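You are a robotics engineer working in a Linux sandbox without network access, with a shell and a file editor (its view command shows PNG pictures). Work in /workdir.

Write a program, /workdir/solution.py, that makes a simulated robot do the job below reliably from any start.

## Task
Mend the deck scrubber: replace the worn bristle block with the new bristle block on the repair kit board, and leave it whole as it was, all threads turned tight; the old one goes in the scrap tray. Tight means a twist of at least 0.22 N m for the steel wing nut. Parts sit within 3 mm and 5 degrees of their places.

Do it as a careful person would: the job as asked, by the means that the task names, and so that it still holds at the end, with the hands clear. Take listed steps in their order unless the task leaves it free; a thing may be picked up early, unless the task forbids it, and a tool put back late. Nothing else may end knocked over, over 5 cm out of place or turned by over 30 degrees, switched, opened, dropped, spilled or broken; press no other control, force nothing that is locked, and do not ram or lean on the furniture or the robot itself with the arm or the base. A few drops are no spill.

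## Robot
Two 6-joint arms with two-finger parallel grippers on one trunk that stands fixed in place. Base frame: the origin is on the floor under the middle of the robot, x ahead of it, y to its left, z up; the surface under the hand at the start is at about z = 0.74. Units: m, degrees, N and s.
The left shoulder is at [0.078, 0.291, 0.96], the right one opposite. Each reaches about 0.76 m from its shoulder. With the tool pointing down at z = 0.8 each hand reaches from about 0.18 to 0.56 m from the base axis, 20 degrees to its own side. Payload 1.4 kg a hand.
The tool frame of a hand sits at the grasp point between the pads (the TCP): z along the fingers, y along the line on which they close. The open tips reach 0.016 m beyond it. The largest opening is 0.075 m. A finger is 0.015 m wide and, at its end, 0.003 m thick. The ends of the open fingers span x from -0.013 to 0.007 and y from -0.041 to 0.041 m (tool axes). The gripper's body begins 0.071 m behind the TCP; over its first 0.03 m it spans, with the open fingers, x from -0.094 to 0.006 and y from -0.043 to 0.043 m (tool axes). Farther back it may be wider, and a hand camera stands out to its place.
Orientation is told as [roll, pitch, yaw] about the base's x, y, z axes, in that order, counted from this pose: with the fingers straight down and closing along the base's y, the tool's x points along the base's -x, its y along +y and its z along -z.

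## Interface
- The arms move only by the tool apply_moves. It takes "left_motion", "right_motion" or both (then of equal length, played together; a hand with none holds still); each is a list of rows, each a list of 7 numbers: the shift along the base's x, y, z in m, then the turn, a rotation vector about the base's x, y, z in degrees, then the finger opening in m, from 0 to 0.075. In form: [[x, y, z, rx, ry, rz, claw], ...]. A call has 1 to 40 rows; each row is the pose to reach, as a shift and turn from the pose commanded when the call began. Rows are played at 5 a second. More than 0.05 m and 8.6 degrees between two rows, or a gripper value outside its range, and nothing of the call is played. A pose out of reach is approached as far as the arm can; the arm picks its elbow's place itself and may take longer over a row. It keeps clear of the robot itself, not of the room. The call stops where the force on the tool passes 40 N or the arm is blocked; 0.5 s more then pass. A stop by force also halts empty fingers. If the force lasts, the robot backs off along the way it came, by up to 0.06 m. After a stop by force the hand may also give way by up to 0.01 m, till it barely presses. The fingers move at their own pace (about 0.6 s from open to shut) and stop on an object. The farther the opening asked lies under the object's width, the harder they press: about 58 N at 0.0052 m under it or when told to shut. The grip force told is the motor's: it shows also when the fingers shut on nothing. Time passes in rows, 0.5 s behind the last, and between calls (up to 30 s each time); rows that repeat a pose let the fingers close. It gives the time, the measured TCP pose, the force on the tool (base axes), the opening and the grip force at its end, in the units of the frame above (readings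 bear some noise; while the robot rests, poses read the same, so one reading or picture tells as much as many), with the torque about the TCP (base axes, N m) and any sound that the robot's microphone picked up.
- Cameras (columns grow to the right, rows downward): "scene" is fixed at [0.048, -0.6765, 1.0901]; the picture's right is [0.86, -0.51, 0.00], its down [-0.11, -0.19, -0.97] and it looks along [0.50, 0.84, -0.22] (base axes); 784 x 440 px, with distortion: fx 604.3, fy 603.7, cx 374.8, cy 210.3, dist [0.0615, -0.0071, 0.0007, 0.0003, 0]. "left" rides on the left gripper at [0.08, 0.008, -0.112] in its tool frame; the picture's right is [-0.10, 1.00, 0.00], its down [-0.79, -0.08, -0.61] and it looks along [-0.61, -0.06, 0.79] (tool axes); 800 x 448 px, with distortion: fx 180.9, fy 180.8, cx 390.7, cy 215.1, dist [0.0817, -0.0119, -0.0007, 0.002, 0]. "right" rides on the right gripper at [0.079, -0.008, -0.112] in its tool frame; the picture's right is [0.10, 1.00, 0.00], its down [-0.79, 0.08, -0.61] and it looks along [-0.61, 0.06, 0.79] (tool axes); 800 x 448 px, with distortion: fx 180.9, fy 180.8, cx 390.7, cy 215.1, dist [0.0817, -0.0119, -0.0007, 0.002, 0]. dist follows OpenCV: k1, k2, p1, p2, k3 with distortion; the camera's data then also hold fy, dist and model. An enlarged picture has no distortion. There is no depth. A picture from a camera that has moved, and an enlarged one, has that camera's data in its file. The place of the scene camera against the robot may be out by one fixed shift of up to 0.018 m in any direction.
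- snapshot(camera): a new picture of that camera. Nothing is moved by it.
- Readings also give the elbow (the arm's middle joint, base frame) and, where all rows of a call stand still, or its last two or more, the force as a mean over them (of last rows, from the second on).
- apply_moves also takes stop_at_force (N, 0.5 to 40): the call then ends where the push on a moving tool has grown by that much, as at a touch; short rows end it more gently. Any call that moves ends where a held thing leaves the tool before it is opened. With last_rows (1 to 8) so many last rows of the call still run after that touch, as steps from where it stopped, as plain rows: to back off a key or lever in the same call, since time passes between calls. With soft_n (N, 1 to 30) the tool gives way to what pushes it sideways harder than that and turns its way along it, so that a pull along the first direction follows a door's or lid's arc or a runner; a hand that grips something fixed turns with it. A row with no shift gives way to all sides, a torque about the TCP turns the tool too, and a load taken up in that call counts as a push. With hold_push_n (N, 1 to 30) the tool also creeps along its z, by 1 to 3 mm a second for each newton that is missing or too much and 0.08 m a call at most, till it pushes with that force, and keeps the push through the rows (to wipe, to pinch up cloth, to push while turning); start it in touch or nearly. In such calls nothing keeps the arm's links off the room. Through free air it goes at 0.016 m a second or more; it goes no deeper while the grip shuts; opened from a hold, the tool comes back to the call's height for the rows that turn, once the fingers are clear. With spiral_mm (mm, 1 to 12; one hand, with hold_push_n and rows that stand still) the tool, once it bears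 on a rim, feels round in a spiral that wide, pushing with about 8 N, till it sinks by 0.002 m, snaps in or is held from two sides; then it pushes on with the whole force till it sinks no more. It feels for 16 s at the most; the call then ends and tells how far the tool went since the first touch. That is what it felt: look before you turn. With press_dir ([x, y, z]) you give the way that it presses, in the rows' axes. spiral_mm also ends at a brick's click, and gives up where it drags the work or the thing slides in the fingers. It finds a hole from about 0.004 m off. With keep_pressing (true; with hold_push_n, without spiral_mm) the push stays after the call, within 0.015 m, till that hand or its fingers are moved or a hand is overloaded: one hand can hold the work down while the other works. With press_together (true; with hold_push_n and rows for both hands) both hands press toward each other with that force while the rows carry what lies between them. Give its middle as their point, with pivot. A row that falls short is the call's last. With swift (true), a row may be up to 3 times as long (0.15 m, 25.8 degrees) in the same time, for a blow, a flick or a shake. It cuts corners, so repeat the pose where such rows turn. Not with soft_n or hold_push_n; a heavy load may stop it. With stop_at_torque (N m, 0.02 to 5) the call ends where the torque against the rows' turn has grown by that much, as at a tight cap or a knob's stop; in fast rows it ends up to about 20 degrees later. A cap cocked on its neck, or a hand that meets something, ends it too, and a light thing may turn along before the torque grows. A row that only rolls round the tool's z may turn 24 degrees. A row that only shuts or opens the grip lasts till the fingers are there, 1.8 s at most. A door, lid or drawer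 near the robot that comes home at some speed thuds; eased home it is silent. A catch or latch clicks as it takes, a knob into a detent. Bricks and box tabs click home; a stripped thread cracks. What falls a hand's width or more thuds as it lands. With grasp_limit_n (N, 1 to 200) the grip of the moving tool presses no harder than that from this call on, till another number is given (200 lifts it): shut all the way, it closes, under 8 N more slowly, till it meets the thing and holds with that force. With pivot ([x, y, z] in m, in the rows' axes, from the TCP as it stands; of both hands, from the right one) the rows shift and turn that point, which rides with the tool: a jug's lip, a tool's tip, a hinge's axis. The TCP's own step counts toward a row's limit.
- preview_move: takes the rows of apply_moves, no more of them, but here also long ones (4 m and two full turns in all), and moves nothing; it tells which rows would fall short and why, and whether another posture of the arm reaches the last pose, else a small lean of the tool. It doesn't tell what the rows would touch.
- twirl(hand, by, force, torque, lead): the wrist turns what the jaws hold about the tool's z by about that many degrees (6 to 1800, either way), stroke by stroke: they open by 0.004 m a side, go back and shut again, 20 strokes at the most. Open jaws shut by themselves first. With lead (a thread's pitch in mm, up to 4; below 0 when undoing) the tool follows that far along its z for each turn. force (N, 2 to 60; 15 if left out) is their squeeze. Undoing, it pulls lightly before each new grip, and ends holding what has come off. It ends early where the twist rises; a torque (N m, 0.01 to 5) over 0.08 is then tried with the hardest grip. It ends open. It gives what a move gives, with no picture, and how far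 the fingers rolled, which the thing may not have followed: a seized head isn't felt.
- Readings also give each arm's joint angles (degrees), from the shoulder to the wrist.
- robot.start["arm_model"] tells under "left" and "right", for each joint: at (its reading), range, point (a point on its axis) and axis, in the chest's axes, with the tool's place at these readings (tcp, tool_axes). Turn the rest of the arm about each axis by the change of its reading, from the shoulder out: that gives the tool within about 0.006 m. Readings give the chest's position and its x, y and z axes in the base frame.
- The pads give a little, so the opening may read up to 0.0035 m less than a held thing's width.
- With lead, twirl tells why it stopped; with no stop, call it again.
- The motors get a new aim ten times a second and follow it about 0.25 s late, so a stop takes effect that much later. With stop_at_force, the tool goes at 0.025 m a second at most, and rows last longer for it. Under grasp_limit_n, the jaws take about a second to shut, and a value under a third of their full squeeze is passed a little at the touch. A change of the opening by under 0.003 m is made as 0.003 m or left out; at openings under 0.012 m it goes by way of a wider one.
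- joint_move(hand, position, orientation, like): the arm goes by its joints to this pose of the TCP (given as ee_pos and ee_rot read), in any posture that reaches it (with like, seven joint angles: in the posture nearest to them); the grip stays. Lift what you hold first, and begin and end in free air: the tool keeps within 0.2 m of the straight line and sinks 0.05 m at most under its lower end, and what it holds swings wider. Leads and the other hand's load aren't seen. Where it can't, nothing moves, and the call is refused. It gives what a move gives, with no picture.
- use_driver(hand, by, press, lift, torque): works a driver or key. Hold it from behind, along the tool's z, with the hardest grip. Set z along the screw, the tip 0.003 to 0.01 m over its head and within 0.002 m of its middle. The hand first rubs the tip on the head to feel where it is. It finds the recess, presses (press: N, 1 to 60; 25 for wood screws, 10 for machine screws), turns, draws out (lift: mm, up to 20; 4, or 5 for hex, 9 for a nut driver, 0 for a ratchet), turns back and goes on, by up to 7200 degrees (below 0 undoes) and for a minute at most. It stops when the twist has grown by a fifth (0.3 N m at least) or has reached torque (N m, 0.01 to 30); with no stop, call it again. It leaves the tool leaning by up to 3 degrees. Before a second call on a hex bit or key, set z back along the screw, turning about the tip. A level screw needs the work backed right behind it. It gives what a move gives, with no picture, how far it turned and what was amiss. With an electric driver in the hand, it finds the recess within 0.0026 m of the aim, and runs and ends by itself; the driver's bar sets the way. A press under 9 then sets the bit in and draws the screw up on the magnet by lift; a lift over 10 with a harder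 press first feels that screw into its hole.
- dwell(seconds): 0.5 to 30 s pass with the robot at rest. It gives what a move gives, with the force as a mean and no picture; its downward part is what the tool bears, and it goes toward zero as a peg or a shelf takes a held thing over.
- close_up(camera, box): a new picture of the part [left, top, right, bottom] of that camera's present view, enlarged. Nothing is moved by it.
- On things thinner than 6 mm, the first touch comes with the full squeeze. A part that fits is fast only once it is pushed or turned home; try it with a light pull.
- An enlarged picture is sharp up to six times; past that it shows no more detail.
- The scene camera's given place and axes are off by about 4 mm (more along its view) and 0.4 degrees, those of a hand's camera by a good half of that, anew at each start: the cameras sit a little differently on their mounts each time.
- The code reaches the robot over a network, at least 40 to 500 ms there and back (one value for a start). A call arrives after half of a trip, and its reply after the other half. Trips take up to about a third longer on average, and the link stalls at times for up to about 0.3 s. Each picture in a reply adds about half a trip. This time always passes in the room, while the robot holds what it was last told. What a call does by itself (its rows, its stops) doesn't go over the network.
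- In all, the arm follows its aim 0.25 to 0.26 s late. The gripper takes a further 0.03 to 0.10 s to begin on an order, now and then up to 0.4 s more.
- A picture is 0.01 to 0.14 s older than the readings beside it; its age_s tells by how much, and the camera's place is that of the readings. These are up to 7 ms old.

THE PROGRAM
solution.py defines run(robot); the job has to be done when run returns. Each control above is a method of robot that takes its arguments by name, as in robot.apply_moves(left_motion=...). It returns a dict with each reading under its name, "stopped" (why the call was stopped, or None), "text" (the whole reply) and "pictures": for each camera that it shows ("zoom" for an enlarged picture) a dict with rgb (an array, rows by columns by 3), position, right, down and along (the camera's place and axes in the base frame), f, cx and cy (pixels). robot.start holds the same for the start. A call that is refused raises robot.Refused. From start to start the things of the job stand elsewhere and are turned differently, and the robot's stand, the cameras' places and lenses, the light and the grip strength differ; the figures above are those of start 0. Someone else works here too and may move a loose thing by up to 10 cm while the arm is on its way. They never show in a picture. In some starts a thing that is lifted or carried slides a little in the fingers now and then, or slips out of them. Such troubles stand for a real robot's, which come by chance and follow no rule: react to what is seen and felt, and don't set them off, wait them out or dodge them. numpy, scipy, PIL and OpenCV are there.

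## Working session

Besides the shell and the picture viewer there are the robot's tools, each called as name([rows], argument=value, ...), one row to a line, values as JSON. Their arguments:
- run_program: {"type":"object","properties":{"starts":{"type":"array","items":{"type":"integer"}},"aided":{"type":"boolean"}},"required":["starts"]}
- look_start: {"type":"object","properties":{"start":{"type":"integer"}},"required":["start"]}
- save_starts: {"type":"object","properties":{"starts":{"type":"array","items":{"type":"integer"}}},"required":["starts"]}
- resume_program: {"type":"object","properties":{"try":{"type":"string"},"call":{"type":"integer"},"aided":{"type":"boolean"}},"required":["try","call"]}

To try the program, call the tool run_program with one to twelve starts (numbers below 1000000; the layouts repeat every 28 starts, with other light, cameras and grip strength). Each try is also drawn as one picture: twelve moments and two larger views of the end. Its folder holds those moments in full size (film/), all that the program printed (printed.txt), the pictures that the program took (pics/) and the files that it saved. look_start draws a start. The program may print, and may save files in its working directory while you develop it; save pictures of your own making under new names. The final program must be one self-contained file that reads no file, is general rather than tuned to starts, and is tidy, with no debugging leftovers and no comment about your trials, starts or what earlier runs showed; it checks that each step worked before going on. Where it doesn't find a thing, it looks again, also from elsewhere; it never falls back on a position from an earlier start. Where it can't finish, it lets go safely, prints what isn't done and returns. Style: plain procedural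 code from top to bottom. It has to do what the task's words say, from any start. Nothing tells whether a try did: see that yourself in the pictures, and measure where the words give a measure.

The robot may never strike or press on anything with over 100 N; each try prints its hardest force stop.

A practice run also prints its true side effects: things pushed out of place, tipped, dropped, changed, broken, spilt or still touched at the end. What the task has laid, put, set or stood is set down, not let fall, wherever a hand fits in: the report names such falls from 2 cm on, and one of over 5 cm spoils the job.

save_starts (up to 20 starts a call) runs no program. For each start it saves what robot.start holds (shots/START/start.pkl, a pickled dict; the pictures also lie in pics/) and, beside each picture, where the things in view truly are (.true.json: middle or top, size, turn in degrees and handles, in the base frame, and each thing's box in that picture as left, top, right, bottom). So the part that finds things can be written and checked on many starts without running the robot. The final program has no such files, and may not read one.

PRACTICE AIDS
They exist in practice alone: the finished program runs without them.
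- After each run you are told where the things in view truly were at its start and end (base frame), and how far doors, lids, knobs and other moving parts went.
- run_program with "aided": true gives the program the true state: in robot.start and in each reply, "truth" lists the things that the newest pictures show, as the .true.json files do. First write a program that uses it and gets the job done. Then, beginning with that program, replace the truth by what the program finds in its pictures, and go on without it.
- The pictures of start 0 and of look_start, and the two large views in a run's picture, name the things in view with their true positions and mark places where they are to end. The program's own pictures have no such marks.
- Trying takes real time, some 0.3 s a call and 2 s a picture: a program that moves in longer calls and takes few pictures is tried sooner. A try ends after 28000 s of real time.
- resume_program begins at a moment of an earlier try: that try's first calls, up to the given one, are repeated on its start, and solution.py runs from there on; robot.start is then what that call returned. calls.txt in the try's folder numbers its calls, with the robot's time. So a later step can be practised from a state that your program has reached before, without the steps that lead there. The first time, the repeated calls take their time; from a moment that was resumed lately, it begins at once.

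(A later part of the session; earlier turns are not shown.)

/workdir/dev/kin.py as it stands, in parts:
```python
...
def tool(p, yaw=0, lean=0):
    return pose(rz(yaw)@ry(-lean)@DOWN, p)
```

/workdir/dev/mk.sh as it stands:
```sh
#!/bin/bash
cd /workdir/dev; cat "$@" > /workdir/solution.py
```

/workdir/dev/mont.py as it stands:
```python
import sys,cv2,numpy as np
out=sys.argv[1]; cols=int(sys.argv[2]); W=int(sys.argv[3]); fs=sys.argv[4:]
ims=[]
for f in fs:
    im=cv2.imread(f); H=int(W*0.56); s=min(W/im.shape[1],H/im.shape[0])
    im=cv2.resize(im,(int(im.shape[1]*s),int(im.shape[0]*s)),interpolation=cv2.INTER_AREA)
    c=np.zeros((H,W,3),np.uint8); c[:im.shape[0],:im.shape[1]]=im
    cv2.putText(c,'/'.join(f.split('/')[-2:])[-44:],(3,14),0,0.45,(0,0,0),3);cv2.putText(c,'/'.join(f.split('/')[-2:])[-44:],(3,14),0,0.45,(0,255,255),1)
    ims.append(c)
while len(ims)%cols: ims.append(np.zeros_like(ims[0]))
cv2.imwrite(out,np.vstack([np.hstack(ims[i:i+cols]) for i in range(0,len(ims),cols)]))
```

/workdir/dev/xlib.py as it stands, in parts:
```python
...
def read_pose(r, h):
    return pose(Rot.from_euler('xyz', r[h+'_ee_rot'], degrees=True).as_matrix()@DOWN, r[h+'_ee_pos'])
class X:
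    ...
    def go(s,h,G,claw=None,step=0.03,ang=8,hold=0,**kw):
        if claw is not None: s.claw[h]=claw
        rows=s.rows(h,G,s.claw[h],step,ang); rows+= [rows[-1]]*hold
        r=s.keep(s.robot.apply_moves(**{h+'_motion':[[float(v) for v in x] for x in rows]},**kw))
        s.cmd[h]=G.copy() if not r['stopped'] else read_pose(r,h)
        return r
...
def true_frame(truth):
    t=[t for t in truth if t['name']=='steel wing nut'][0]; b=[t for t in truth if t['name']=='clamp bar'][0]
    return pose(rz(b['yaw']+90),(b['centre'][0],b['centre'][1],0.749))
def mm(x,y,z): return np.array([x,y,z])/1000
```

run_program(starts=[1], aided=true)

```text
start 1: the program ran to its end; ended at 90 s after 62 calls; force stops 0; side effects: none; picture: runs/008_start1/film.png
truly, at the start (base frame, m): bristle block middle [0.51, 0.134, 0.787], turned -90.0 degrees; bristle block middle [0.51, 0.078, 0.787], turned -90.0 degrees; bristle block middle [0.437, -0.168, 0.775], turned 174.0 degrees; bristle block middle [0.51, -0.034, 0.787], turned -90.0 degrees; clamp bar middle [0.476, 0.05, 0.772], turned -90.0 degrees; steel wing nut middle [0.476, 0.05, 0.788], turned -90.0 degrees; worn bristle block middle [0.51, 0.022, 0.778], turned -90.0 degrees; scrap top [0.505, 0.285, 0.753], turned -90.0 degrees; scrap tray middle [0.505, 0.285, 0.763], turned -90.0 degrees; blue work t-shirt middle [0.457, -0.553, 0.784], its own corners (two of the hem, then the upper outer ends) [[0.466, -0.647, 0.743], [0.439, -0.543, 0.742], [0.586, -0.634, 0.752], [0.398, -0.622, 0.741]], the middle of its top edge [0.49, -0.443, 0.745], 12% lying open; scrubber holder middle [0.497, 0.05, 0.769], turned -90.0 degrees; repair kit board middle [0.49, 0.05, 0.747], turned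 -90.0 degrees
truly, at the end (base frame, m): bristle block middle [0.51, 0.134, 0.787], turned -90.0 degrees; bristle block middle [0.51, 0.078, 0.787], turned -90.0 degrees; bristle block middle [0.437, -0.168, 0.775], turned 174.0 degrees; bristle block middle [0.51, -0.034, 0.787], turned -90.0 degrees; clamp bar middle [0.476, 0.05, 0.772], turned -90.0 degrees; steel wing nut middle [0.476, 0.05, 0.788], turned -90.0 degrees; worn bristle block middle [0.51, 0.022, 0.778], turned -90.0 degrees; scrap top [0.505, 0.285, 0.753], turned -90.0 degrees; scrubber holder middle [0.497, 0.05, 0.769], turned -90.0 degrees; repair kit board middle [0.49, 0.05, 0.747], turned -90.0 degrees; scrap tray middle [0.505, 0.285, 0.763], turned -90.0 degrees
7.1, -8.4, -1.4] [0.06, 0.0, 0.01]
  dwell      t 36.9 [0.6 0.4 1.5] [ 0.4 -0.1  0. ] [-5.1, -6.1, -1.5] [0.06, -0.02, -0.02]
move0.01     t 38.1 [-0.3 -0.9  1.9] [0.1 0.2 0.1] [-2.8, -2.8, 0.3] [0.03, 0.03, 0.02]
  dwell      t 39.7 [-0.4 -0.8  1.8] [0.1 0.2 0.1] [-1.8, -1.6, 0.2] [-0.01, 0.05, 0.0]
move0.01     t 40.8 [-1.5 -0.9 -2.2] [-0.1  0.5  0.1] [5.7, 6.4, -0.1] [-0.02, 0.03, 0.05]
  dwell      t 42.5 [-1.6 -0.9 -2.3] [-0.1  0.5  0.1] [4.4, 3.8, 0.8] [0.0, 0.04, 0.05]
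move0.01     t 44.0 [-0.3 -0.6 -2.1] [ 0.  -0.  -0.4] [-4.9, -2.9, -1.7] [0.0, -0.07, -0.08]
  dwell      t 45.6 [-0.1 -0.6 -1.8] [ 0.  -0.1 -0.4] [-1.6, -0.6, -1.8] [0.02, -0.02, -0.05]
move0.003    t 47.7 [0.8 0.1 1.9] [ 0.4 -0.2  0.1] [3.4, 2.7, 0.3] [-0.03, 0.01, 0.06]
  dwell      t 49.4 [0.7 0.  1.6] [ 0.3 -0.1  0.1] [0.8, 0.1, 0.4] [0.04, -0.02, 0.01]
move0.003    t 51.2 [-0.4 -0.7  0.8] [0.1 0.2 0.1] [2.0, 0.0, 1.4] [-0.06, 0.0, 0.0]
  dwell      t 52.9 [-0.5 -0.7  0.6] [0.1 0.3 0.1] [0.4, 1.3, 1.2] [0.0, 0.04, 0.06]
move0.003    t 55.0 [-1.5 -0.6 -1.6] [-0.1  0.5  0.1] [6.4, 6.2, -0.5] [0.03, 0.08, 0.04]
  dwell      t 56.6 [-1.6 -0.7 -1.7] [-0.1  0.6  0.1] [4.9, 3.7, -1.2] [0.03, 0.03, 0.05]
move0.003    t 59.5 [ 0.2 -0.3 -2.5] [-0.1 -0.  -0.4] [-0.3, 0.1, -1.2] [-0.01, -0.06, -0.02]
  dwell      t 61.2 [ 0.3 -0.3 -2.4] [-0.1 -0.  -0.4] [0.6, 0.8, -2.1] [-0.01, -0.03, -0.02]
movehold     t 63.6 [-0.3  0.5  1.4] [ 0.4 -0.1  0.1] [-5.4, -6.0, -0.9] [0.07, -0.04, 0.03]
movehold     t 65.9 [-1.2 -0.4  0.8] [0.1 0.3 0.1] [0.4, 0.6, 0.7] [0.0, 0.05, 0.04]
movehold     t 68.2 [-1.3 -0.5 -2.1] [-0.1  0.5  0.1] [5.0, 4.8, -0.2] [0.01, 0.05, 0.06]
movehold     t 70.8 [ 1.1 -1.4 -2.6] [-0.1 -0.  -0.4] [0.3, 0.3, -2.2] [0.04, -0.05, -0.02]
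move         t 72.1 [0.6 0.1 1.8] [ 0.4 -0.1  0.1] [-7.5, -8.2, -1.6] [0.05, -0.01, 0.02]
    corr [-1.3 -0.7 -1.7]
    corr [0.7 0.7 1.5]
    corr [-0.4  0.2  0.3]
    corr [-0.5 -0.9 -1.2]
move         t 76.7 [-0.3 -0.3  1.9] [0.2 0.2 0. ] [0.1, -0.2, 0.9] [-0.02, 0.03, 0.04]
    corr [-0.4  0.1 -0.7]
    corr [0.5 1.1 0.5]
    corr [-1.7 -1.3 -4. ]
    corr [1.5 1.5 3.4]
move         t 81.5 [-1.  -1.2 -2.1] [-0.1  0.5  0.1] [7.1, 5.0, -0.3] [-0.01, 0.04, 0.04]
    corr [1.1 2.3 3.4]
    corr [-1.5 -1.6 -3.6]
    corr [1.2 1.1 2.8]
    corr [-1.2 -0.4 -1.4]
move         t 86.5 [-0.9  0.4 -2. ] [ 0.  -0.  -0.4] [-2.2, -1.1, -1.8] [0.05, -0.06, -0.02]
    corr [ 1.  -0.1  0.9]
    corr [-0.8 -1.  -0.5]
    corr [0.9 0.8 2.7]
    corr [-1.3 -1.8 -2.7]
```

```bash
cd /workdir/dev; head -32 ../runs/008_start1/printed.txt
```

```text
move         t 5.7 [-0.3 -0.9  0.5] [0.3 0.  0.1] [-6.7, -6.0, -0.6] [-0.01, 0.02, 0.02]
dwell        t 7.4 [-0.3 -0.8  0.6] [0.3 0.  0.1] [-6.2, -4.7, -0.4] [0.03, 0.03, 0.02]
dwell        t 9.0 [-0.2 -0.7  0.6] [0.3 0.  0.1] [-4.6, -4.7, -0.7] [0.06, -0.01, -0.02]
dwell        t 10.7 [-0.2 -0.7  0.6] [0.3 0.  0.1] [-4.6, -4.6, -0.1] [0.04, 0.02, 0.0]
dwell        t 12.4 [-0.1 -0.7  0.6] [0.3 0.  0.1] [-3.8, -3.9, -0.4] [0.01, -0.01, 0.03]
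still1       t 13.3 [-0.1 -0.7  0.6] [0.3 0.  0.1] [-3.7, -3.9, 0.2] [0.04, 0.06, 0.0]
still1       t 14.2 [-0.1 -0.7  0.6] [0.3 0.  0.1] [-4.2, -4.8, 0.1] [0.01, 0.02, 0.04]
still1       t 15.1 [-0.1 -0.7  0.6] [0.3 0.  0.1] [-3.4, -2.9, -0.1] [0.0, -0.03, 0.03]
still1       t 16.0 [-0.1 -0.7  0.5] [0.3 0.  0.1] [-3.2, -3.8, -0.4] [0.02, -0.03, 0.04]
still6       t 17.8 [-0.1 -0.7  0.5] [0.3 0.  0.1] [-3.0, -2.9, -0.4] [0.03, -0.01, 0.03]
still6       t 19.7 [-0.1 -0.7  0.5] [0.3 0.  0.1] [-2.5, -2.4, -0.2] [-0.01, 0.04, 0.01]
still6       t 21.6 [ 0.  -0.7  0.4] [0.3 0.  0.1] [-2.4, -2.8, 0.8] [0.02, 0.03, 0.03]
still6       t 23.5 [ 0.  -0.7  0.4] [0.3 0.  0.1] [-2.3, -1.5, -0.1] [0.07, 0.0, 0.02]
move0.03     t 24.4 [-1.  -0.3  1.7] [0.4 0.  0.1] [-8.3, -8.4, 0.3] [0.07, -0.01, 0.08]
  dwell      t 26.1 [-1.1  0.   1.9] [ 0.4 -0.1  0.1] [-6.2, -5.5, -1.2] [0.04, -0.02, 0.03]
move0.03     t 27.0 [-1.4  0.1  3.1] [0.2 0.2 0.1] [0.8, -0.8, 1.7] [-0.02, 0.02, 0.04]
  dwell      t 28.7 [-1.5  0.   2.9] [0.2 0.2 0.1] [0.4, -0.6, 1.2] [0.0, 0.02, 0.03]
move0.03     t 29.5 [-1.  -1.3 -1.9] [0.  0.4 0.2] [5.3, 6.5, -0.7] [0.0, 0.01, 0.03]
  dwell      t 31.2 [-1.2 -1.3 -2. ] [0.  0.5 0.2] [4.4, 4.7, -0.4] [0.01, 0.03, 0.01]
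move0.03     t 32.2 [ 1.1  0.4 -0.7] [ 0.  -0.1 -0.4] [-5.5, -4.1, -1.6] [0.02, -0.04, 0.01]
  dwell      t 33.9 [ 0.4 -0.8 -1.9] [-0.1  0.1 -0.4] [4.6, 4.3, 0.5] [-0.02, -0.03, -0.02]
move0.01     t 35.3 [0.6 0.3 1.2] [ 0.4 -0.1  0. ] [-7.1, -8.4, -1.4] [0.06, 0.0, 0.01]
  dwell      t 36.9 [0.6 0.4 1.5] [ 0.4 -0.1  0. ] [-5.1, -6.1, -1.5] [0.06, -0.02, -0.02]
move0.01     t 38.1 [-0.3 -0.9  1.9] [0.1 0.2 0.1] [-2.8, -2.8, 0.3] [0.03, 0.03, 0.02]
  dwell      t 39.7 [-0.4 -0.8  1.8] [0.1 0.2 0.1] [-1.8, -1.6, 0.2] [-0.01, 0.05, 0.0]
move0.01     t 40.8 [-1.5 -0.9 -2.2] [-0.1  0.5  0.1] [5.7, 6.4, -0.1] [-0.02, 0.03, 0.05]
  dwell      t 42.5 [-1.6 -0.9 -2.3] [-0.1  0.5  0.1] [4.4, 3.8, 0.8] [0.0, 0.04, 0.05]
move0.01     t 44.0 [-0.3 -0.6 -2.1] [ 0.  -0.  -0.4] [-4.9, -2.9, -1.7] [0.0, -0.07, -0.08]
  dwell      t 45.6 [-0.1 -0.6 -1.8] [ 0.  -0.1 -0.4] [-1.6, -0.6, -1.8] [0.02, -0.02, -0.05]
move0.003    t 47.7 [0.8 0.1 1.9] [ 0.4 -0.2  0.1] [3.4, 2.7, 0.3] [-0.03, 0.01, 0.06]
  dwell      t 49.4 [0.7 0.  1.6] [ 0.3 -0.1  0.1] [0.8, 0.1, 0.4] [0.04, -0.02, 0.01]
move0.003    t 51.2 [-0.4 -0.7  0.8] [0.1 0.2 0.1] [2.0, 0.0, 1.4] [-0.06, 0.0, 0.0]
```

```bash
cd /workdir/dev; cat > e5.py <<'E'
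def run(robot):
    x=X(robot); TH=true_frame(x.truth)
    h='right'
    x.go('left',tool((0.3,0.33,0.93),0,10))
    P=lambda *p: TH@tool(mm(*p),20,20)
    x.go(h,P(-20,0,100))
    e=lambda G:' '.join('%4.1f'%v for v in (read_pose(x.r,h)[:3,3]-G[:3,3])*1000)
    for gain,n in ((0.5,1),(0.35,1),(0.5,3),(0.7,5)):
      print('gain',gain,'rows',n)
      for p in [(-20,20,100),(-20,20,85),(-40,20,85),(-20,0,100),(-20,0,80)]:
        G=P(*p); x.go(h,G,step=0.01); out=[e(G)]
        for i in range(4):
            C=x.cmd[h].copy(); C[:3,3]+=gain*(G[:3,3]-read_pose(x.r,h)[:3,3]); d=np.linalg.norm(C[:3,3]-x.cmd[h][:3,3]); x.go(h,C,step=d/n+1e-7); out.append(e(G))
        print(' | '.join(out))
E
./mk.sh kin.py xlib.py e5.py; cd ../runs;  python3 ../dev/mont.py ../pics/m.png 3 640 007_start4/v0[134]* 007_start4/v4[245]* 007_start9/v0[134]*
```

```text
(no output)
```

run_program(starts=[1], aided=true)

```text
start 1: the program ran to its end; ended at 126 s after 102 calls; force stops 0; side effects: none; picture: runs/009_start1/film.png
truly, at the start (base frame, m): bristle block middle [0.51, 0.134, 0.787], turned -90.0 degrees; bristle block middle [0.51, 0.078, 0.787], turned -90.0 degrees; bristle block middle [0.437, -0.168, 0.775], turned 174.0 degrees; bristle block middle [0.51, -0.034, 0.787], turned -90.0 degrees; clamp bar middle [0.476, 0.05, 0.772], turned -90.0 degrees; steel wing nut middle [0.476, 0.05, 0.788], turned -90.0 degrees; worn bristle block middle [0.51, 0.022, 0.778], turned -90.0 degrees; scrap top [0.505, 0.285, 0.753], turned -90.0 degrees; scrap tray middle [0.505, 0.285, 0.763], turned -90.0 degrees; blue work t-shirt middle [0.457, -0.553, 0.784], its own corners (two of the hem, then the upper outer ends) [[0.466, -0.647, 0.743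], [0.439, -0.543, 0.742], [0.586, -0.634, 0.752], [0.398, -0.622, 0.741]], the middle of its top edge [0.49, -0.443, 0.745], 12% lying open; scrubber holder middle [0.497, 0.05, 0.769], turned -90.0 degrees; repair kit board middle [0.49, 0.05, 0.747], turned -90.0 degrees
truly, at the end (base frame, m): bristle block middle [0.51, 0.134, 0.787], turned -90.0 degrees; bristle block middle [0.51, 0.078, 0.787], turned -90.0 degrees; bristle block middle [0.437, -0.168, 0.775], turned 174.0 degrees; bristle block middle [0.51, -0.034, 0.787], turned -90.0 degrees; clamp bar middle [0.476, 0.05, 0.772], turned -90.0 degrees; steel wing nut middle [0.476, 0.05, 0.788], turned -90.0 degrees; worn bristle block middle [0.51, 0.022, 0.778], turned -90.0 degrees; scrap top [0.505, 0.285, 0.753], turned -90.0 degrees; scrubber holder middle [0.497, 0.05, 0.769], turned -90.0 degrees; repair kit board middle [0.49, 0.05, 0.747], turned -90.0 degrees; scrap tray middle [0.505, 0.285, 0.763], turned -90.0 degrees
gain 0.5 rows 1
-0.1  0.1  1.6 | -0.2  0.3  1.6 | -0.5  0.2  1.2 |  0.1  0.6 -0.8 |  0.0  0.1 -1.2
-0.9  0.3  1.5 | -0.9  0.1 -1.4 |  0.2  1.0  0.2 | -0.8  0.3 -0.7 | -1.2 -0.7 -1.8
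-0.6 -0.7 -1.9 |  0.1  0.6 -0.8 |  0.3  0.4 -0.5 |  0.3  0.5 -0.4 | -1.3 -0.7 -0.4
-0.3 -0.4 -1.9 |  0.9  0.9  1.8 | -0.2 -0.1  0.1 | -0.2 -0.2  0.0 | -0.2 -0.2  0.0
 0.2 -0.1  2.5 | -0.8 -0.7  0.1 |  0.0  0.5  0.3 |  0.1  0.6  0.3 |  0.4  0.3  0.4
gain 0.35 rows 1
 0.6  0.4  2.0 | -0.5 -0.4  0.1 | -0.5  0.4  0.9 | -0.5  0.4  1.0 |  0.1  0.3  0.0
-0.2  0.0  1.8 | -0.2 -0.1  1.6 | -0.9 -0.3 -0.5 | -0.9 -0.4 -0.6 | -0.2  0.2  0.0
-0.1 -1.3 -2.0 | -0.6 -0.9 -1.8 |  0.5  0.1  0.1 | -0.6  0.8  0.2 | -0.6  0.8  0.3
 0.3  0.4 -2.8 |  0.0  0.2 -1.6 |  0.5  0.0 -0.3 | -0.5 -1.0 -0.1 | -0.3  0.1  0.4
-0.4 -0.2  2.5 | -0.5 -0.4  2.1 | -0.4  0.3  0.9 | -0.2 -0.4  0.1 | -0.3 -0.5  0.0
gain 0.5 rows 3
 0.0  1.5  1.0 |  0.4  1.3  1.4 | -0.8 -1.3 -1.9 | -0.6 -0.9 -1.5 |  0.4  1.0  1.4
-1.3  0.0  0.4 | -1.2  0.0 -0.1 |  0.8  1.3  1.4 |  1.2  0.8  1.2 | -1.4 -0.9 -2.2
-1.4 -0.3 -1.4 | -0.4  0.3  0.0 |  0.5  0.9  1.1 | -0.2 -0.3 -0.4 |  0.2  0.4  0.1
-0.1  1.1 -1.1 |  0.5 -0.2 -0.7 |  0.6 -0.2 -0.5 |  0.3  0.0 -0.3 |  0.3  0.0 -0.2
-0.4 -0.2  1.9 | -0.1 -0.1  0.8 | -0.1 -0.1  0.7 |  0.4  0.0  0.4 |  0.0  0.5  0.3
gain 0.7 rows 5
 0.0  0.4  0.7 |  0.1  0.5  0.8 |  0.1  0.5  0.8 |  0.1  0.5  0.8 |  0.0  0.4  0.3
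 0.0  0.5  2.5 | -1.2 -0.2 -1.2 | -0.4  0.3 -0.6 | -0.1  0.7 -0.4 |  0.2 -0.5 -0.9
-2.3  0.0 -2.4 |  0.5  1.5  1.6 |  0.7  1.2  1.6 | -1.2 -1.1 -1.9 |  0.6  0.4  0.5
-0.6  1.3 -2.3 |  0.3 -0.1 -0.3 |  0.3 -0.1 -0.4 |  0.7  0.1  1.0 | -0.7 -1.0 -0.3
 0.2  0.3  2.6 | -1.1 -0.6 -1.0 |  1.4  1.0  0.2 | -1.1 -0.4 -2.3 |  1.5  1.7  1.7
```

View /workdir/pics/m.png

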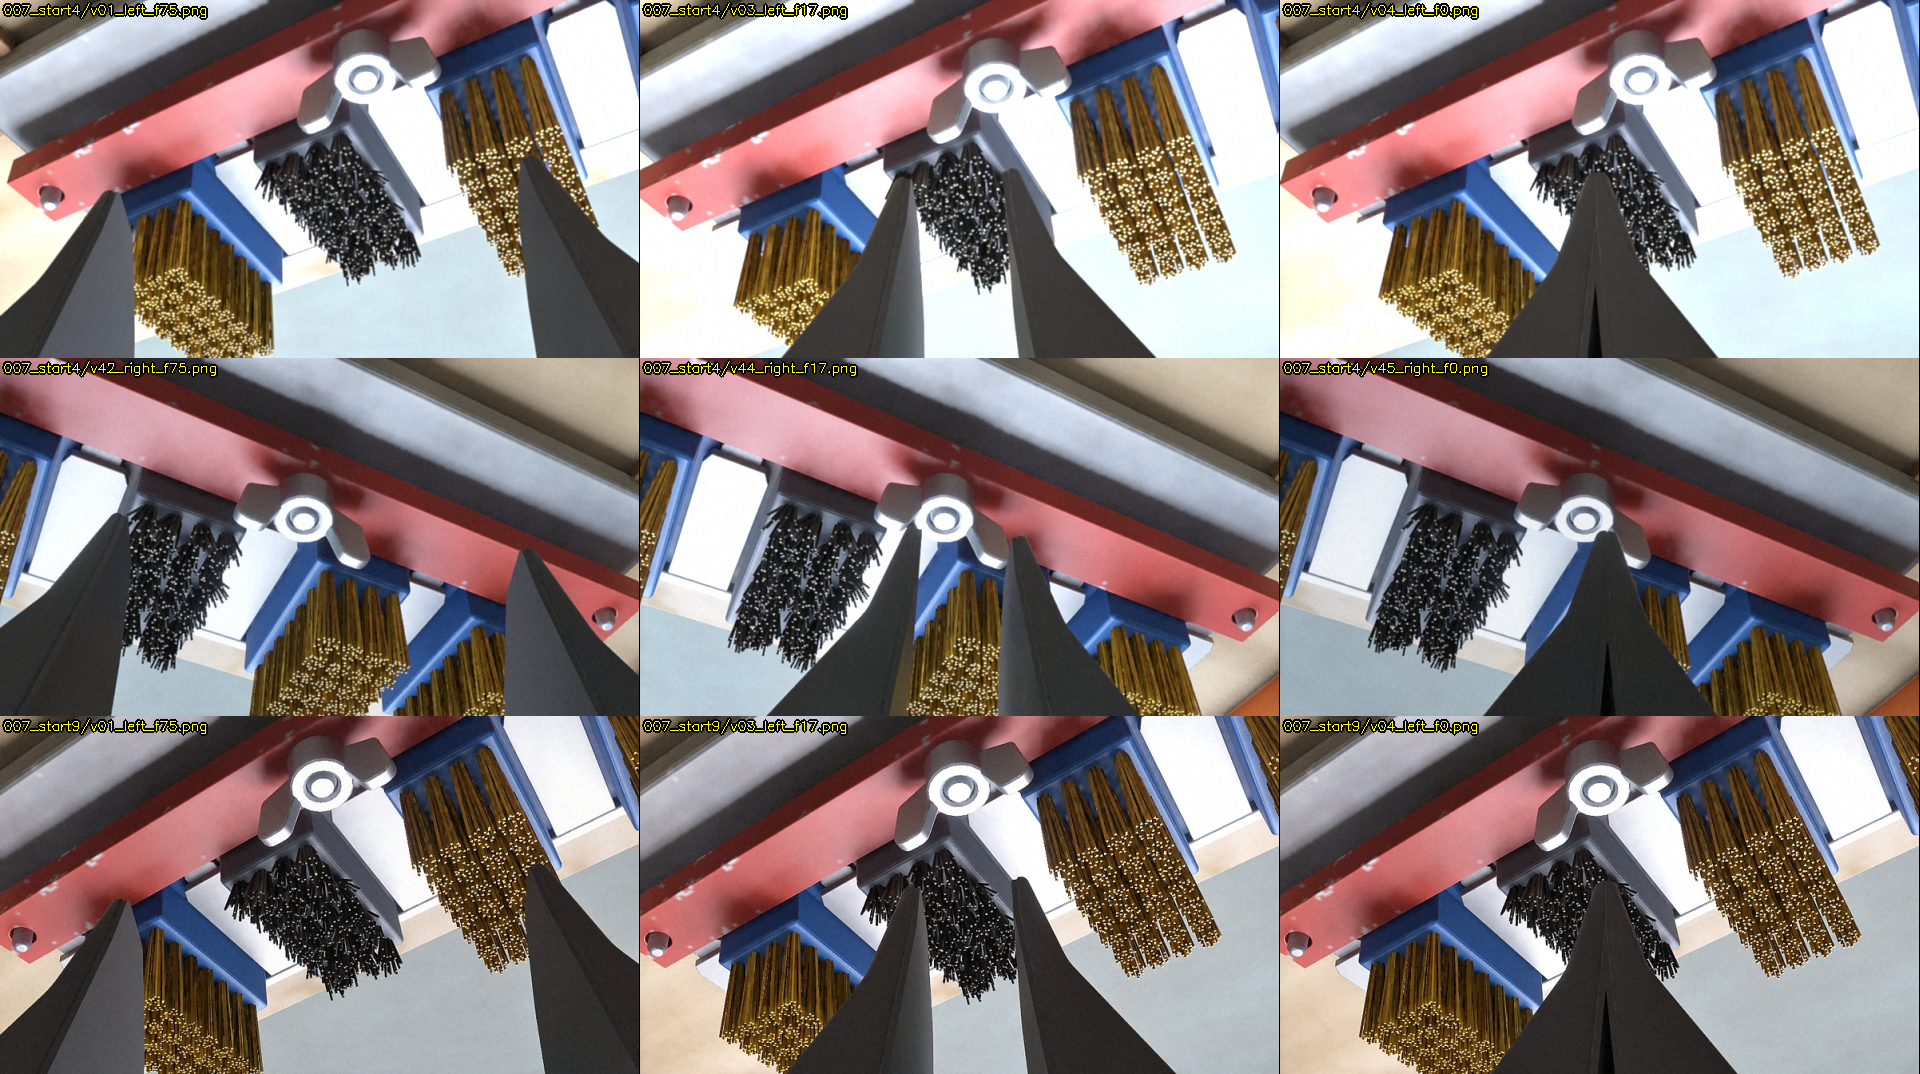

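```bash
cd /workdir; ls; ls dev runs; wc -l dev/*.py; cat dev/pre.py dev/mk.sh; cat dev/kin.py
```

```text
dev
pics
runs
shots
solution.py
start0
tab.py
dev:
ba.py
ba0.pkl
col.py
e2.py
e3.py
e4.py
e5.py
err.pkl
kin.py
mk.sh
model0.py
mont.py
pre.py
t1.py
t2.py
t3.py
t4.out
t4.py
vis.py
xlib.py

runs:
002_start1
004_start0
005_start0
006_start0
007_start1
007_start4
007_start9
008_start1
009_start1
   23 dev/ba.py
   43 dev/col.py
   26 dev/e2.py
   16 dev/e3.py
   23 dev/e4.py
   14 dev/e5.py
   48 dev/kin.py
   32 dev/model0.py
   11 dev/mont.py
    3 dev/pre.py
   17 dev/t1.py
   13 dev/t2.py
   24 dev/t3.py
   17 dev/t4.py
  141 dev/vis.py
   51 dev/xlib.py
  502 total
import os
for f in ['kin','xlib','vis','model0','col','ba']: exec(open(f'/workdir/dev/{f}.py').read())
import sys,time,json
#!/bin/bash
cd /workdir/dev; cat "$@" > /workdir/solution.py
import numpy as np
from scipy.spatial.transform import Rotation as Rot

DOWN = np.diag([-1.0, 1.0, -1.0])
def rv(v): return Rot.from_rotvec(v).as_matrix()
def rlog(R): return Rot.from_matrix(R).as_rotvec()
def rx(a): return rv([np.radians(a),0,0])
def ry(a): return rv([0,np.radians(a),0])
def rz(a): return rv([0,0,np.radians(a)])
def pose(R=None, p=(0,0,0)):
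    T = np.eye(4)
    if R is not None: T[:3,:3] = R
    T[:3,3] = p
    return T
def inv(T): return pose(T[:3,:3].T, -T[:3,:3].T@T[:3,3])
def app(T, P): return np.asarray(P)@T[:3,:3].T + T[:3,3]
def ortho(R):
    u,_,vt = np.linalg.svd(R); return u@vt
JI = [0,1,3,4,5,6]
def arm(start, h):
    m = start['arm_model'][h]
    c = np.array(start['chest position'])
    ax = np.array(m['axis'])[JI]; ax /= np.linalg.norm(ax,axis=1)[:,None]
    return dict(at=np.array(m['at'])[JI], rng=np.array(m['range'])[JI], pt=np.array(m['point'])[JI]+c, ax=ax,
                T=pose(ortho(np.array(m['tool_axes']).T), np.array(m['tcp'])+c))
def fk(a, q, jac=False):
    T = np.eye(4); W=[]; P=[]
    for i in range(6):
        W.append(T[:3,:3]@a['ax'][i]); P.append(app(T,a['pt'][i]))
        R = rv(a['ax'][i]*np.radians(q[i]-a['at'][i]))
        T = T@pose(R, a['pt'][i]-R@a['pt'][i])
    T = T@a['T']
    if not jac: return T
    W=np.array(W);P=np.array(P)
    return T, np.vstack([np.cross(W, T[:3,3]-P).T, W.T]), P
def ik(a, G, q0=None, n=60):
    q = np.array(a['at'] if q0 is None else q0, float)
    for _ in range(n):
        T,J,_ = fk(a,q,True)
        e = np.r_[G[:3,3]-T[:3,3], 0.2*rlog(G[:3,:3]@T[:3,:3].T)]
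        if np.linalg.norm(e)<1e-5: break
        J=J.copy(); J[3:]*=0.2
        d = np.degrees(np.linalg.solve(J.T@J+1e-5*np.eye(6), J.T@e))
        d *= min(1, 15/np.abs(d).max())
        q = np.clip(q+d, a['rng'][:,0], a['rng'][:,1])
    return q, np.linalg.norm(e)
def tool(p, yaw=0, lean=0):
    return pose(rz(yaw)@ry(-lean)@DOWN, p)
```

```bash
cd /workdir/dev; cat xlib.py; cat vis.py
```

```text
import pickle, cv2
np.set_printoptions(precision=4, suppress=True, linewidth=170)
def read_pose(r, h):
    return pose(Rot.from_euler('xyz', r[h+'_ee_rot'], degrees=True).as_matrix()@DOWN, r[h+'_ee_pos'])
class X:
    def __init__(s, robot):
        s.robot=robot; s.r=robot.start; s.log=[]
        s.cmd={h:read_pose(s.r,h) for h in ('left','right')}
        s.claw={h:(0.075 if s.r[h+'_finger_force']<3 else 0) for h in ('left','right')}
        s.truth=s.r.get('truth')
    def keep(s,r,tag=''):
        s.r=r
        if r.get('truth'): s.truth=r['truth']
        return r
    def show(s,h,tag=''):
        r=s.r
        print(tag,'t',r['time'],'pos',r[h+'_ee_pos'],'rot',r[h+'_ee_rot'],'F',r[h+'_ft_force'],'M',r[h+'_moment'],'w',r[h+'_gripper_width'],r[h+'_finger_force'],'q',r[h+'_joint angles'],'stop',r['stopped'])
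    def rows(s,h,G,claw,step,ang):
        C=s.cmd[h]; d=G[:3,3]-C[:3,3]; w=np.degrees(rlog(G[:3,:3]@C[:3,:3].T))
        n=int(max(1,np.ceil(np.linalg.norm(d)/step),np.ceil(np.linalg.norm(w)/ang)))
        return [[*(d*i/n),*(w*i/n),claw] for i in range(1,n+1)]
    def go(s,h,G,claw=None,step=0.03,ang=8,hold=0,**kw):
        if claw is not None: s.claw[h]=claw
        rows=s.rows(h,G,s.claw[h],step,ang); rows+= [rows[-1]]*hold
        r=s.keep(s.robot.apply_moves(**{h+'_motion':[[float(v) for v in x] for x in rows]},**kw))
        s.cmd[h]=G.copy() if not r['stopped'] else read_pose(r,h)
        return r
    def grip(s,h,claw,n=4,**kw):
        s.claw[h]=claw
        return s.keep(s.robot.apply_moves(**{h+'_motion':[[0,0,0,0,0,0,claw]]*n},**kw))
    def pic(s,cam,box=None,tag=''):
        r=s.robot.close_up(camera=cam,box=[int(b) for b in box]) if box is not None else s.robot.snapshot(camera=cam)
        if r.get('truth'): s.truth=r['truth']
        p=list(r['pictures'].values())[0]
        s.log.append(dict(tag=tag,cam=cam,box=box,pic=p,read={k:v for k,v in s.r.items() if k not in('pictures',)},truth=r.get('truth')))
        cv2.imwrite(f'v{len(s.log)-1:02d}_{cam}_{tag}.png',p['rgb'][...,::-1])
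        return p
    def scene_at(s,P,w,tag=''):
        p=s.robot.start['pictures']['scene'] if 'scene' in s.robot.start['pictures'] else s.scenecam()
        d=np.asarray(P)-p['position']; z=d@p['along']
        u,v=p['cx']+p['f']*(d@p['right'])/z, p['cy']+p['f']*(d@p['down'])/z
        k=p['f']*w/z/2
        return s.pic('scene',[max(0,u-k),max(0,v-k*0.56),min(784,u+k),min(440,v+k*0.56)],tag)
    def scenecam(s):
        if not hasattr(s,'sc'): s.sc=s.robot.snapshot(camera='scene')['pictures']['scene']
        return s.sc
    def save(s): pickle.dump(s.log,open('log.pkl','wb'))
def true_frame(truth):
    t=[t for t in truth if t['name']=='steel wing nut'][0]; b=[t for t in truth if t['name']=='clamp bar'][0]
    return pose(rz(b['yaw']+90),(b['centre'][0],b['centre'][1],0.749))
def mm(x,y,z): return np.array([x,y,z])/1000
import cv2
from scipy.spatial import ConvexHull

def solid(points, kind='', smooth=30):
    P = np.asarray(points, float) / 1000
    hull = ConvexHull(P)
    eq = hull.equations
    planes = []
    fid = []
    for e in eq:
        for i, p in enumerate(planes):
            if np.abs(p - e).max() < 1e-7:
                fid.append(i); break
        else:
            fid.append(len(planes)); planes.append(e)
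    A, B, N1, N2 = [], [], [], []
    for i, (tri, nb) in enumerate(zip(hull.simplices, hull.neighbors)):
        for k in range(3):
            j = nb[k]
            if j > i and fid[i] != fid[j]:
                a, b = sorted(np.delete(tri, k))
                A.append((a, b)); N1.append(eq[i, :3]); N2.append(eq[j, :3])
    o = sorted(range(len(A)), key=lambda i: A[i])
    A = np.array(A)[o]; N1 = np.array(N1)[o]; N2 = np.array(N2)[o]
    return dict(P=P, planes=np.array(planes), ab=A, n1=N1, n2=N2, kind=kind,
                sharp=(N1 * N2).sum(1) < np.cos(np.radians(smooth)))
def prism(poly, z0, z1, kind=''):
    return solid([(x, y, z) for z in (z0, z1) for x, y in poly], kind)
def box(x0, x1, y0, y1, z0, z1, kind=''):
    return prism([(x0, y0), (x1, y0), (x1, y1), (x0, y1)], z0, z1, kind)
def post(x, y, rings, kind='', n=20):
    a = np.arange(n) * 2 * np.pi / n
    return solid([(x + r * np.cos(t), y + r * np.sin(t), z) for r, z in rings for t in a], kind)

def project(cam, Pc):
    z = np.maximum(Pc[..., 2], 1e-4)
    x, y = Pc[..., 0] / z, Pc[..., 1] / z
    if 'dist' in cam:
        k1, k2, p1, p2, k3 = cam['dist']
        r2 = x * x + y * y
        g = 1 + r2 * (k1 + r2 * (k2 + r2 * k3))
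        x, y = x * g + 2 * p1 * x * y + p2 * (r2 + 2 * x * x), y * g + p1 * (r2 + 2 * y * y) + 2 * p2 * x * y
        x = np.where(r2 > 5.5, 1e3, x)
    return np.stack([cam['cx'] + cam['f'] * x, cam['cy'] + cam.get('fy', cam['f']) * y], -1)
def cam_pose(cam):
    return pose(ortho(np.array([cam['right'], cam['down'], cam['along']]).T), cam['position'])

def hidden(Pc, scene, eps=0.0002):
    out = np.zeros(len(Pc), bool)
    for solids, T in scene:
        Ti = inv(T); o = Ti[:3, 3]; D = app(Ti, Pc) - o
        for s in solids:
            n = s['planes'][:, :3]
            num = -(n @ o + s['planes'][:, 3] + eps)
            den = D @ n.T
            t = num / np.where(np.abs(den) < 1e-12, 1e-12, den)
            t0 = np.where(den < 0, t, 0).max(1); t1 = np.where(den >= 0, t, 1).min(1)
            out |= np.maximum(t0, 0) < np.minimum(t1, 1)
    return out

def samples(cam, solids, T, scene, gap=6):
    """visible edge points of solids (T: part -> camera)"""
    o = inv(T)[:3, 3]; H, W = cam['rgb'].shape[:2]
    rows = []
    for si, s in enumerate(solids):
        if s['kind'] in ('veil', 'gold', 'orange'): continue
        a, b = s['P'][s['ab'][:, 0]], s['P'][s['ab'][:, 1]]
        v = o - (a + b) / 2
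        f1, f2 = (s['n1'] * v).sum(1) > 0, (s['n2'] * v).sum(1) > 0
        for e in np.flatnonzero((f1 != f2) | (f1 & f2 & s['sharp'])):
            L = np.linalg.norm(b[e] - a[e])
            d = max(0.05, np.linalg.norm(o - (a[e] + (b[e] - a[e]) * np.clip((o - a[e]) @ (b[e] - a[e]) / L ** 2, 0, 1))))
            n = max(1, int(L * cam['f'] / d / gap))
            for t in (np.arange(n) + 0.5) / n: rows.append((si, e, t, f1[e] != f2[e]))
    rows = np.array(rows)
    S = dict(si=rows[:, 0].astype(int), e=rows[:, 1].astype(int), t=rows[:, 2], sil=rows[:, 3] > 0)
    S['P'], S['D'] = points_of(solids, S)
    Pc = app(T, S['P']); uv = project(cam, Pc)
    ok = (Pc[:, 2] > 0.02) & (uv[:, 0] > 3) & (uv[:, 0] < W - 4) & (uv[:, 1] > 3) & (uv[:, 1] < H - 4)
    ok[ok] = ~hidden(Pc[ok], scene)
    return {k: v[ok] for k, v in S.items()}
def points_of(solids, S):
    P = np.zeros((len(S['t']), 3)); D = P.copy()
    for si in np.unique(S['si']):
        m = S['si'] == si; s = solids[si]
        a, b = s['P'][s['ab'][S['e'][m], 0]], s['P'][s['ab'][S['e'][m], 1]]
        P[m] = a + (b - a) * S['t'][m, None]; D[m] = (b - a) / np.linalg.norm(b - a, axis=1)[:, None]
    return P, D
def normals(cam, T, S):
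    uv = project(cam, app(T, S['P']))
    t = project(cam, app(T, S['P'] + 1e-4 * S['D'])) - uv
    t /= np.linalg.norm(t, axis=1)[:, None] + 1e-12
    return uv, np.stack([-t[:, 1], t[:, 0]], 1), t
def prepared(cam):
    if 'img' not in cam:
        cam['img'] = cv2.GaussianBlur(np.sqrt(cam['rgb'].astype(np.float32) / 255), (0, 0), 0.7)
    return cam['img']
def profiles(cam, uv, n, t, reach):
    off = np.arange(-reach - 1, reach + 1.01, 0.5)
    img = prepared(cam); acc = 0
    for s in (-2, -1, 0, 1, 2):
        q = (uv + s * t)[:, None] + off[None, :, None] * n[:, None]
        acc = acc + cv2.remap(img, q[..., 0].astype(np.float32), q[..., 1].astype(np.float32), cv2.INTER_LINEAR, borderMode=cv2.BORDER_REPLICATE)
    g = (acc[:, 4:] - acc[:, :-4]) / 10
    return off[2:-2], g
def strength(g):
    lum = g.mean(-1); ch = g - lum[..., None]
    return np.sqrt(lum ** 2 + 3 * (ch ** 2).sum(-1))
def match(cam, T, S, reach):
    uv, n, t = normals(cam, T, S)
    off, g = profiles(cam, uv, n, t, reach)
    m = strength(g)
    peak = np.zeros_like(m, bool); peak[:, 1:-1] = (m[:, 1:-1] >= m[:, :-2]) & (m[:, 1:-1] > m[:, 2:])
    sc = np.where(peak, m * np.exp(-0.5 * (off / (0.6 * reach)) ** 2), 0)
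    k = np.clip(sc.argmax(1), 1, len(off) - 2); i = np.arange(len(k))
    a, b, c = m[i, k - 1], m[i, k], m[i, k + 1]
    d = off[k] + 0.5 * np.clip(0.5 * (a - c) / np.minimum(a - 2 * b + c, -1e-9), -1, 1)
    w = np.where(sc[i, k] > 0, np.clip((b - 0.004) / 0.03, 0, 1), 0)
    return uv + d[:, None] * n, n, w
def twist(x): return pose(rv(x[3:]), x[:3])
def fit(cam, solids, T, others=(), reaches=(12, 8, 5, 3, 2), prior=None):
    for reach in reaches:
        S = samples(cam, solids, T, [(solids, T)] + list(others))
        q, n, w = match(cam, T, S, reach)
        for it in range(4):
            res = lambda T: ((project(cam, app(T, S['P'])) - q) * n).sum(1)
            r = res(T)
            J = np.stack([(res(T @ twist(d)) - r) / 1e-5 for d in np.eye(6) * 1e-5], 1)
            ww = w / (1 + (r / (0.25 * reach)) ** 2) ** (1 if it < 2 else 2)
            x = -np.linalg.solve(J.T @ (J * ww[:, None]) + np.diag([1e4] * 3 + [1e2] * 3), J.T @ (ww * r))
            T = T @ twist(x)
    return T, dict(S=S, q=q, n=n, w=w, r=res(T))
def draw(cam, items, scale=1, others=()):
    im = cv2.resize(cam['rgb'][..., ::-1], None, fx=scale, fy=scale, interpolation=cv2.INTER_CUBIC)
    for (solids, T), col in zip(items, [(0, 255, 0), (255, 255, 0), (255, 0, 255), (0, 255, 255), (255,255,255)] * 3):
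        S = samples(cam, solids, T, list(items) + list(others), gap=2.5)
        if not len(S['t']): continue
        for u, v in (project(cam, app(T, S['P'])) + 0.5) * scale - 0.5:
            im[int(round(v)), int(round(u))] = col
            if scale > 1: im[int(round(v)):int(round(v)) + 2, int(round(u)):int(round(u)) + 2] = col
    return im
```

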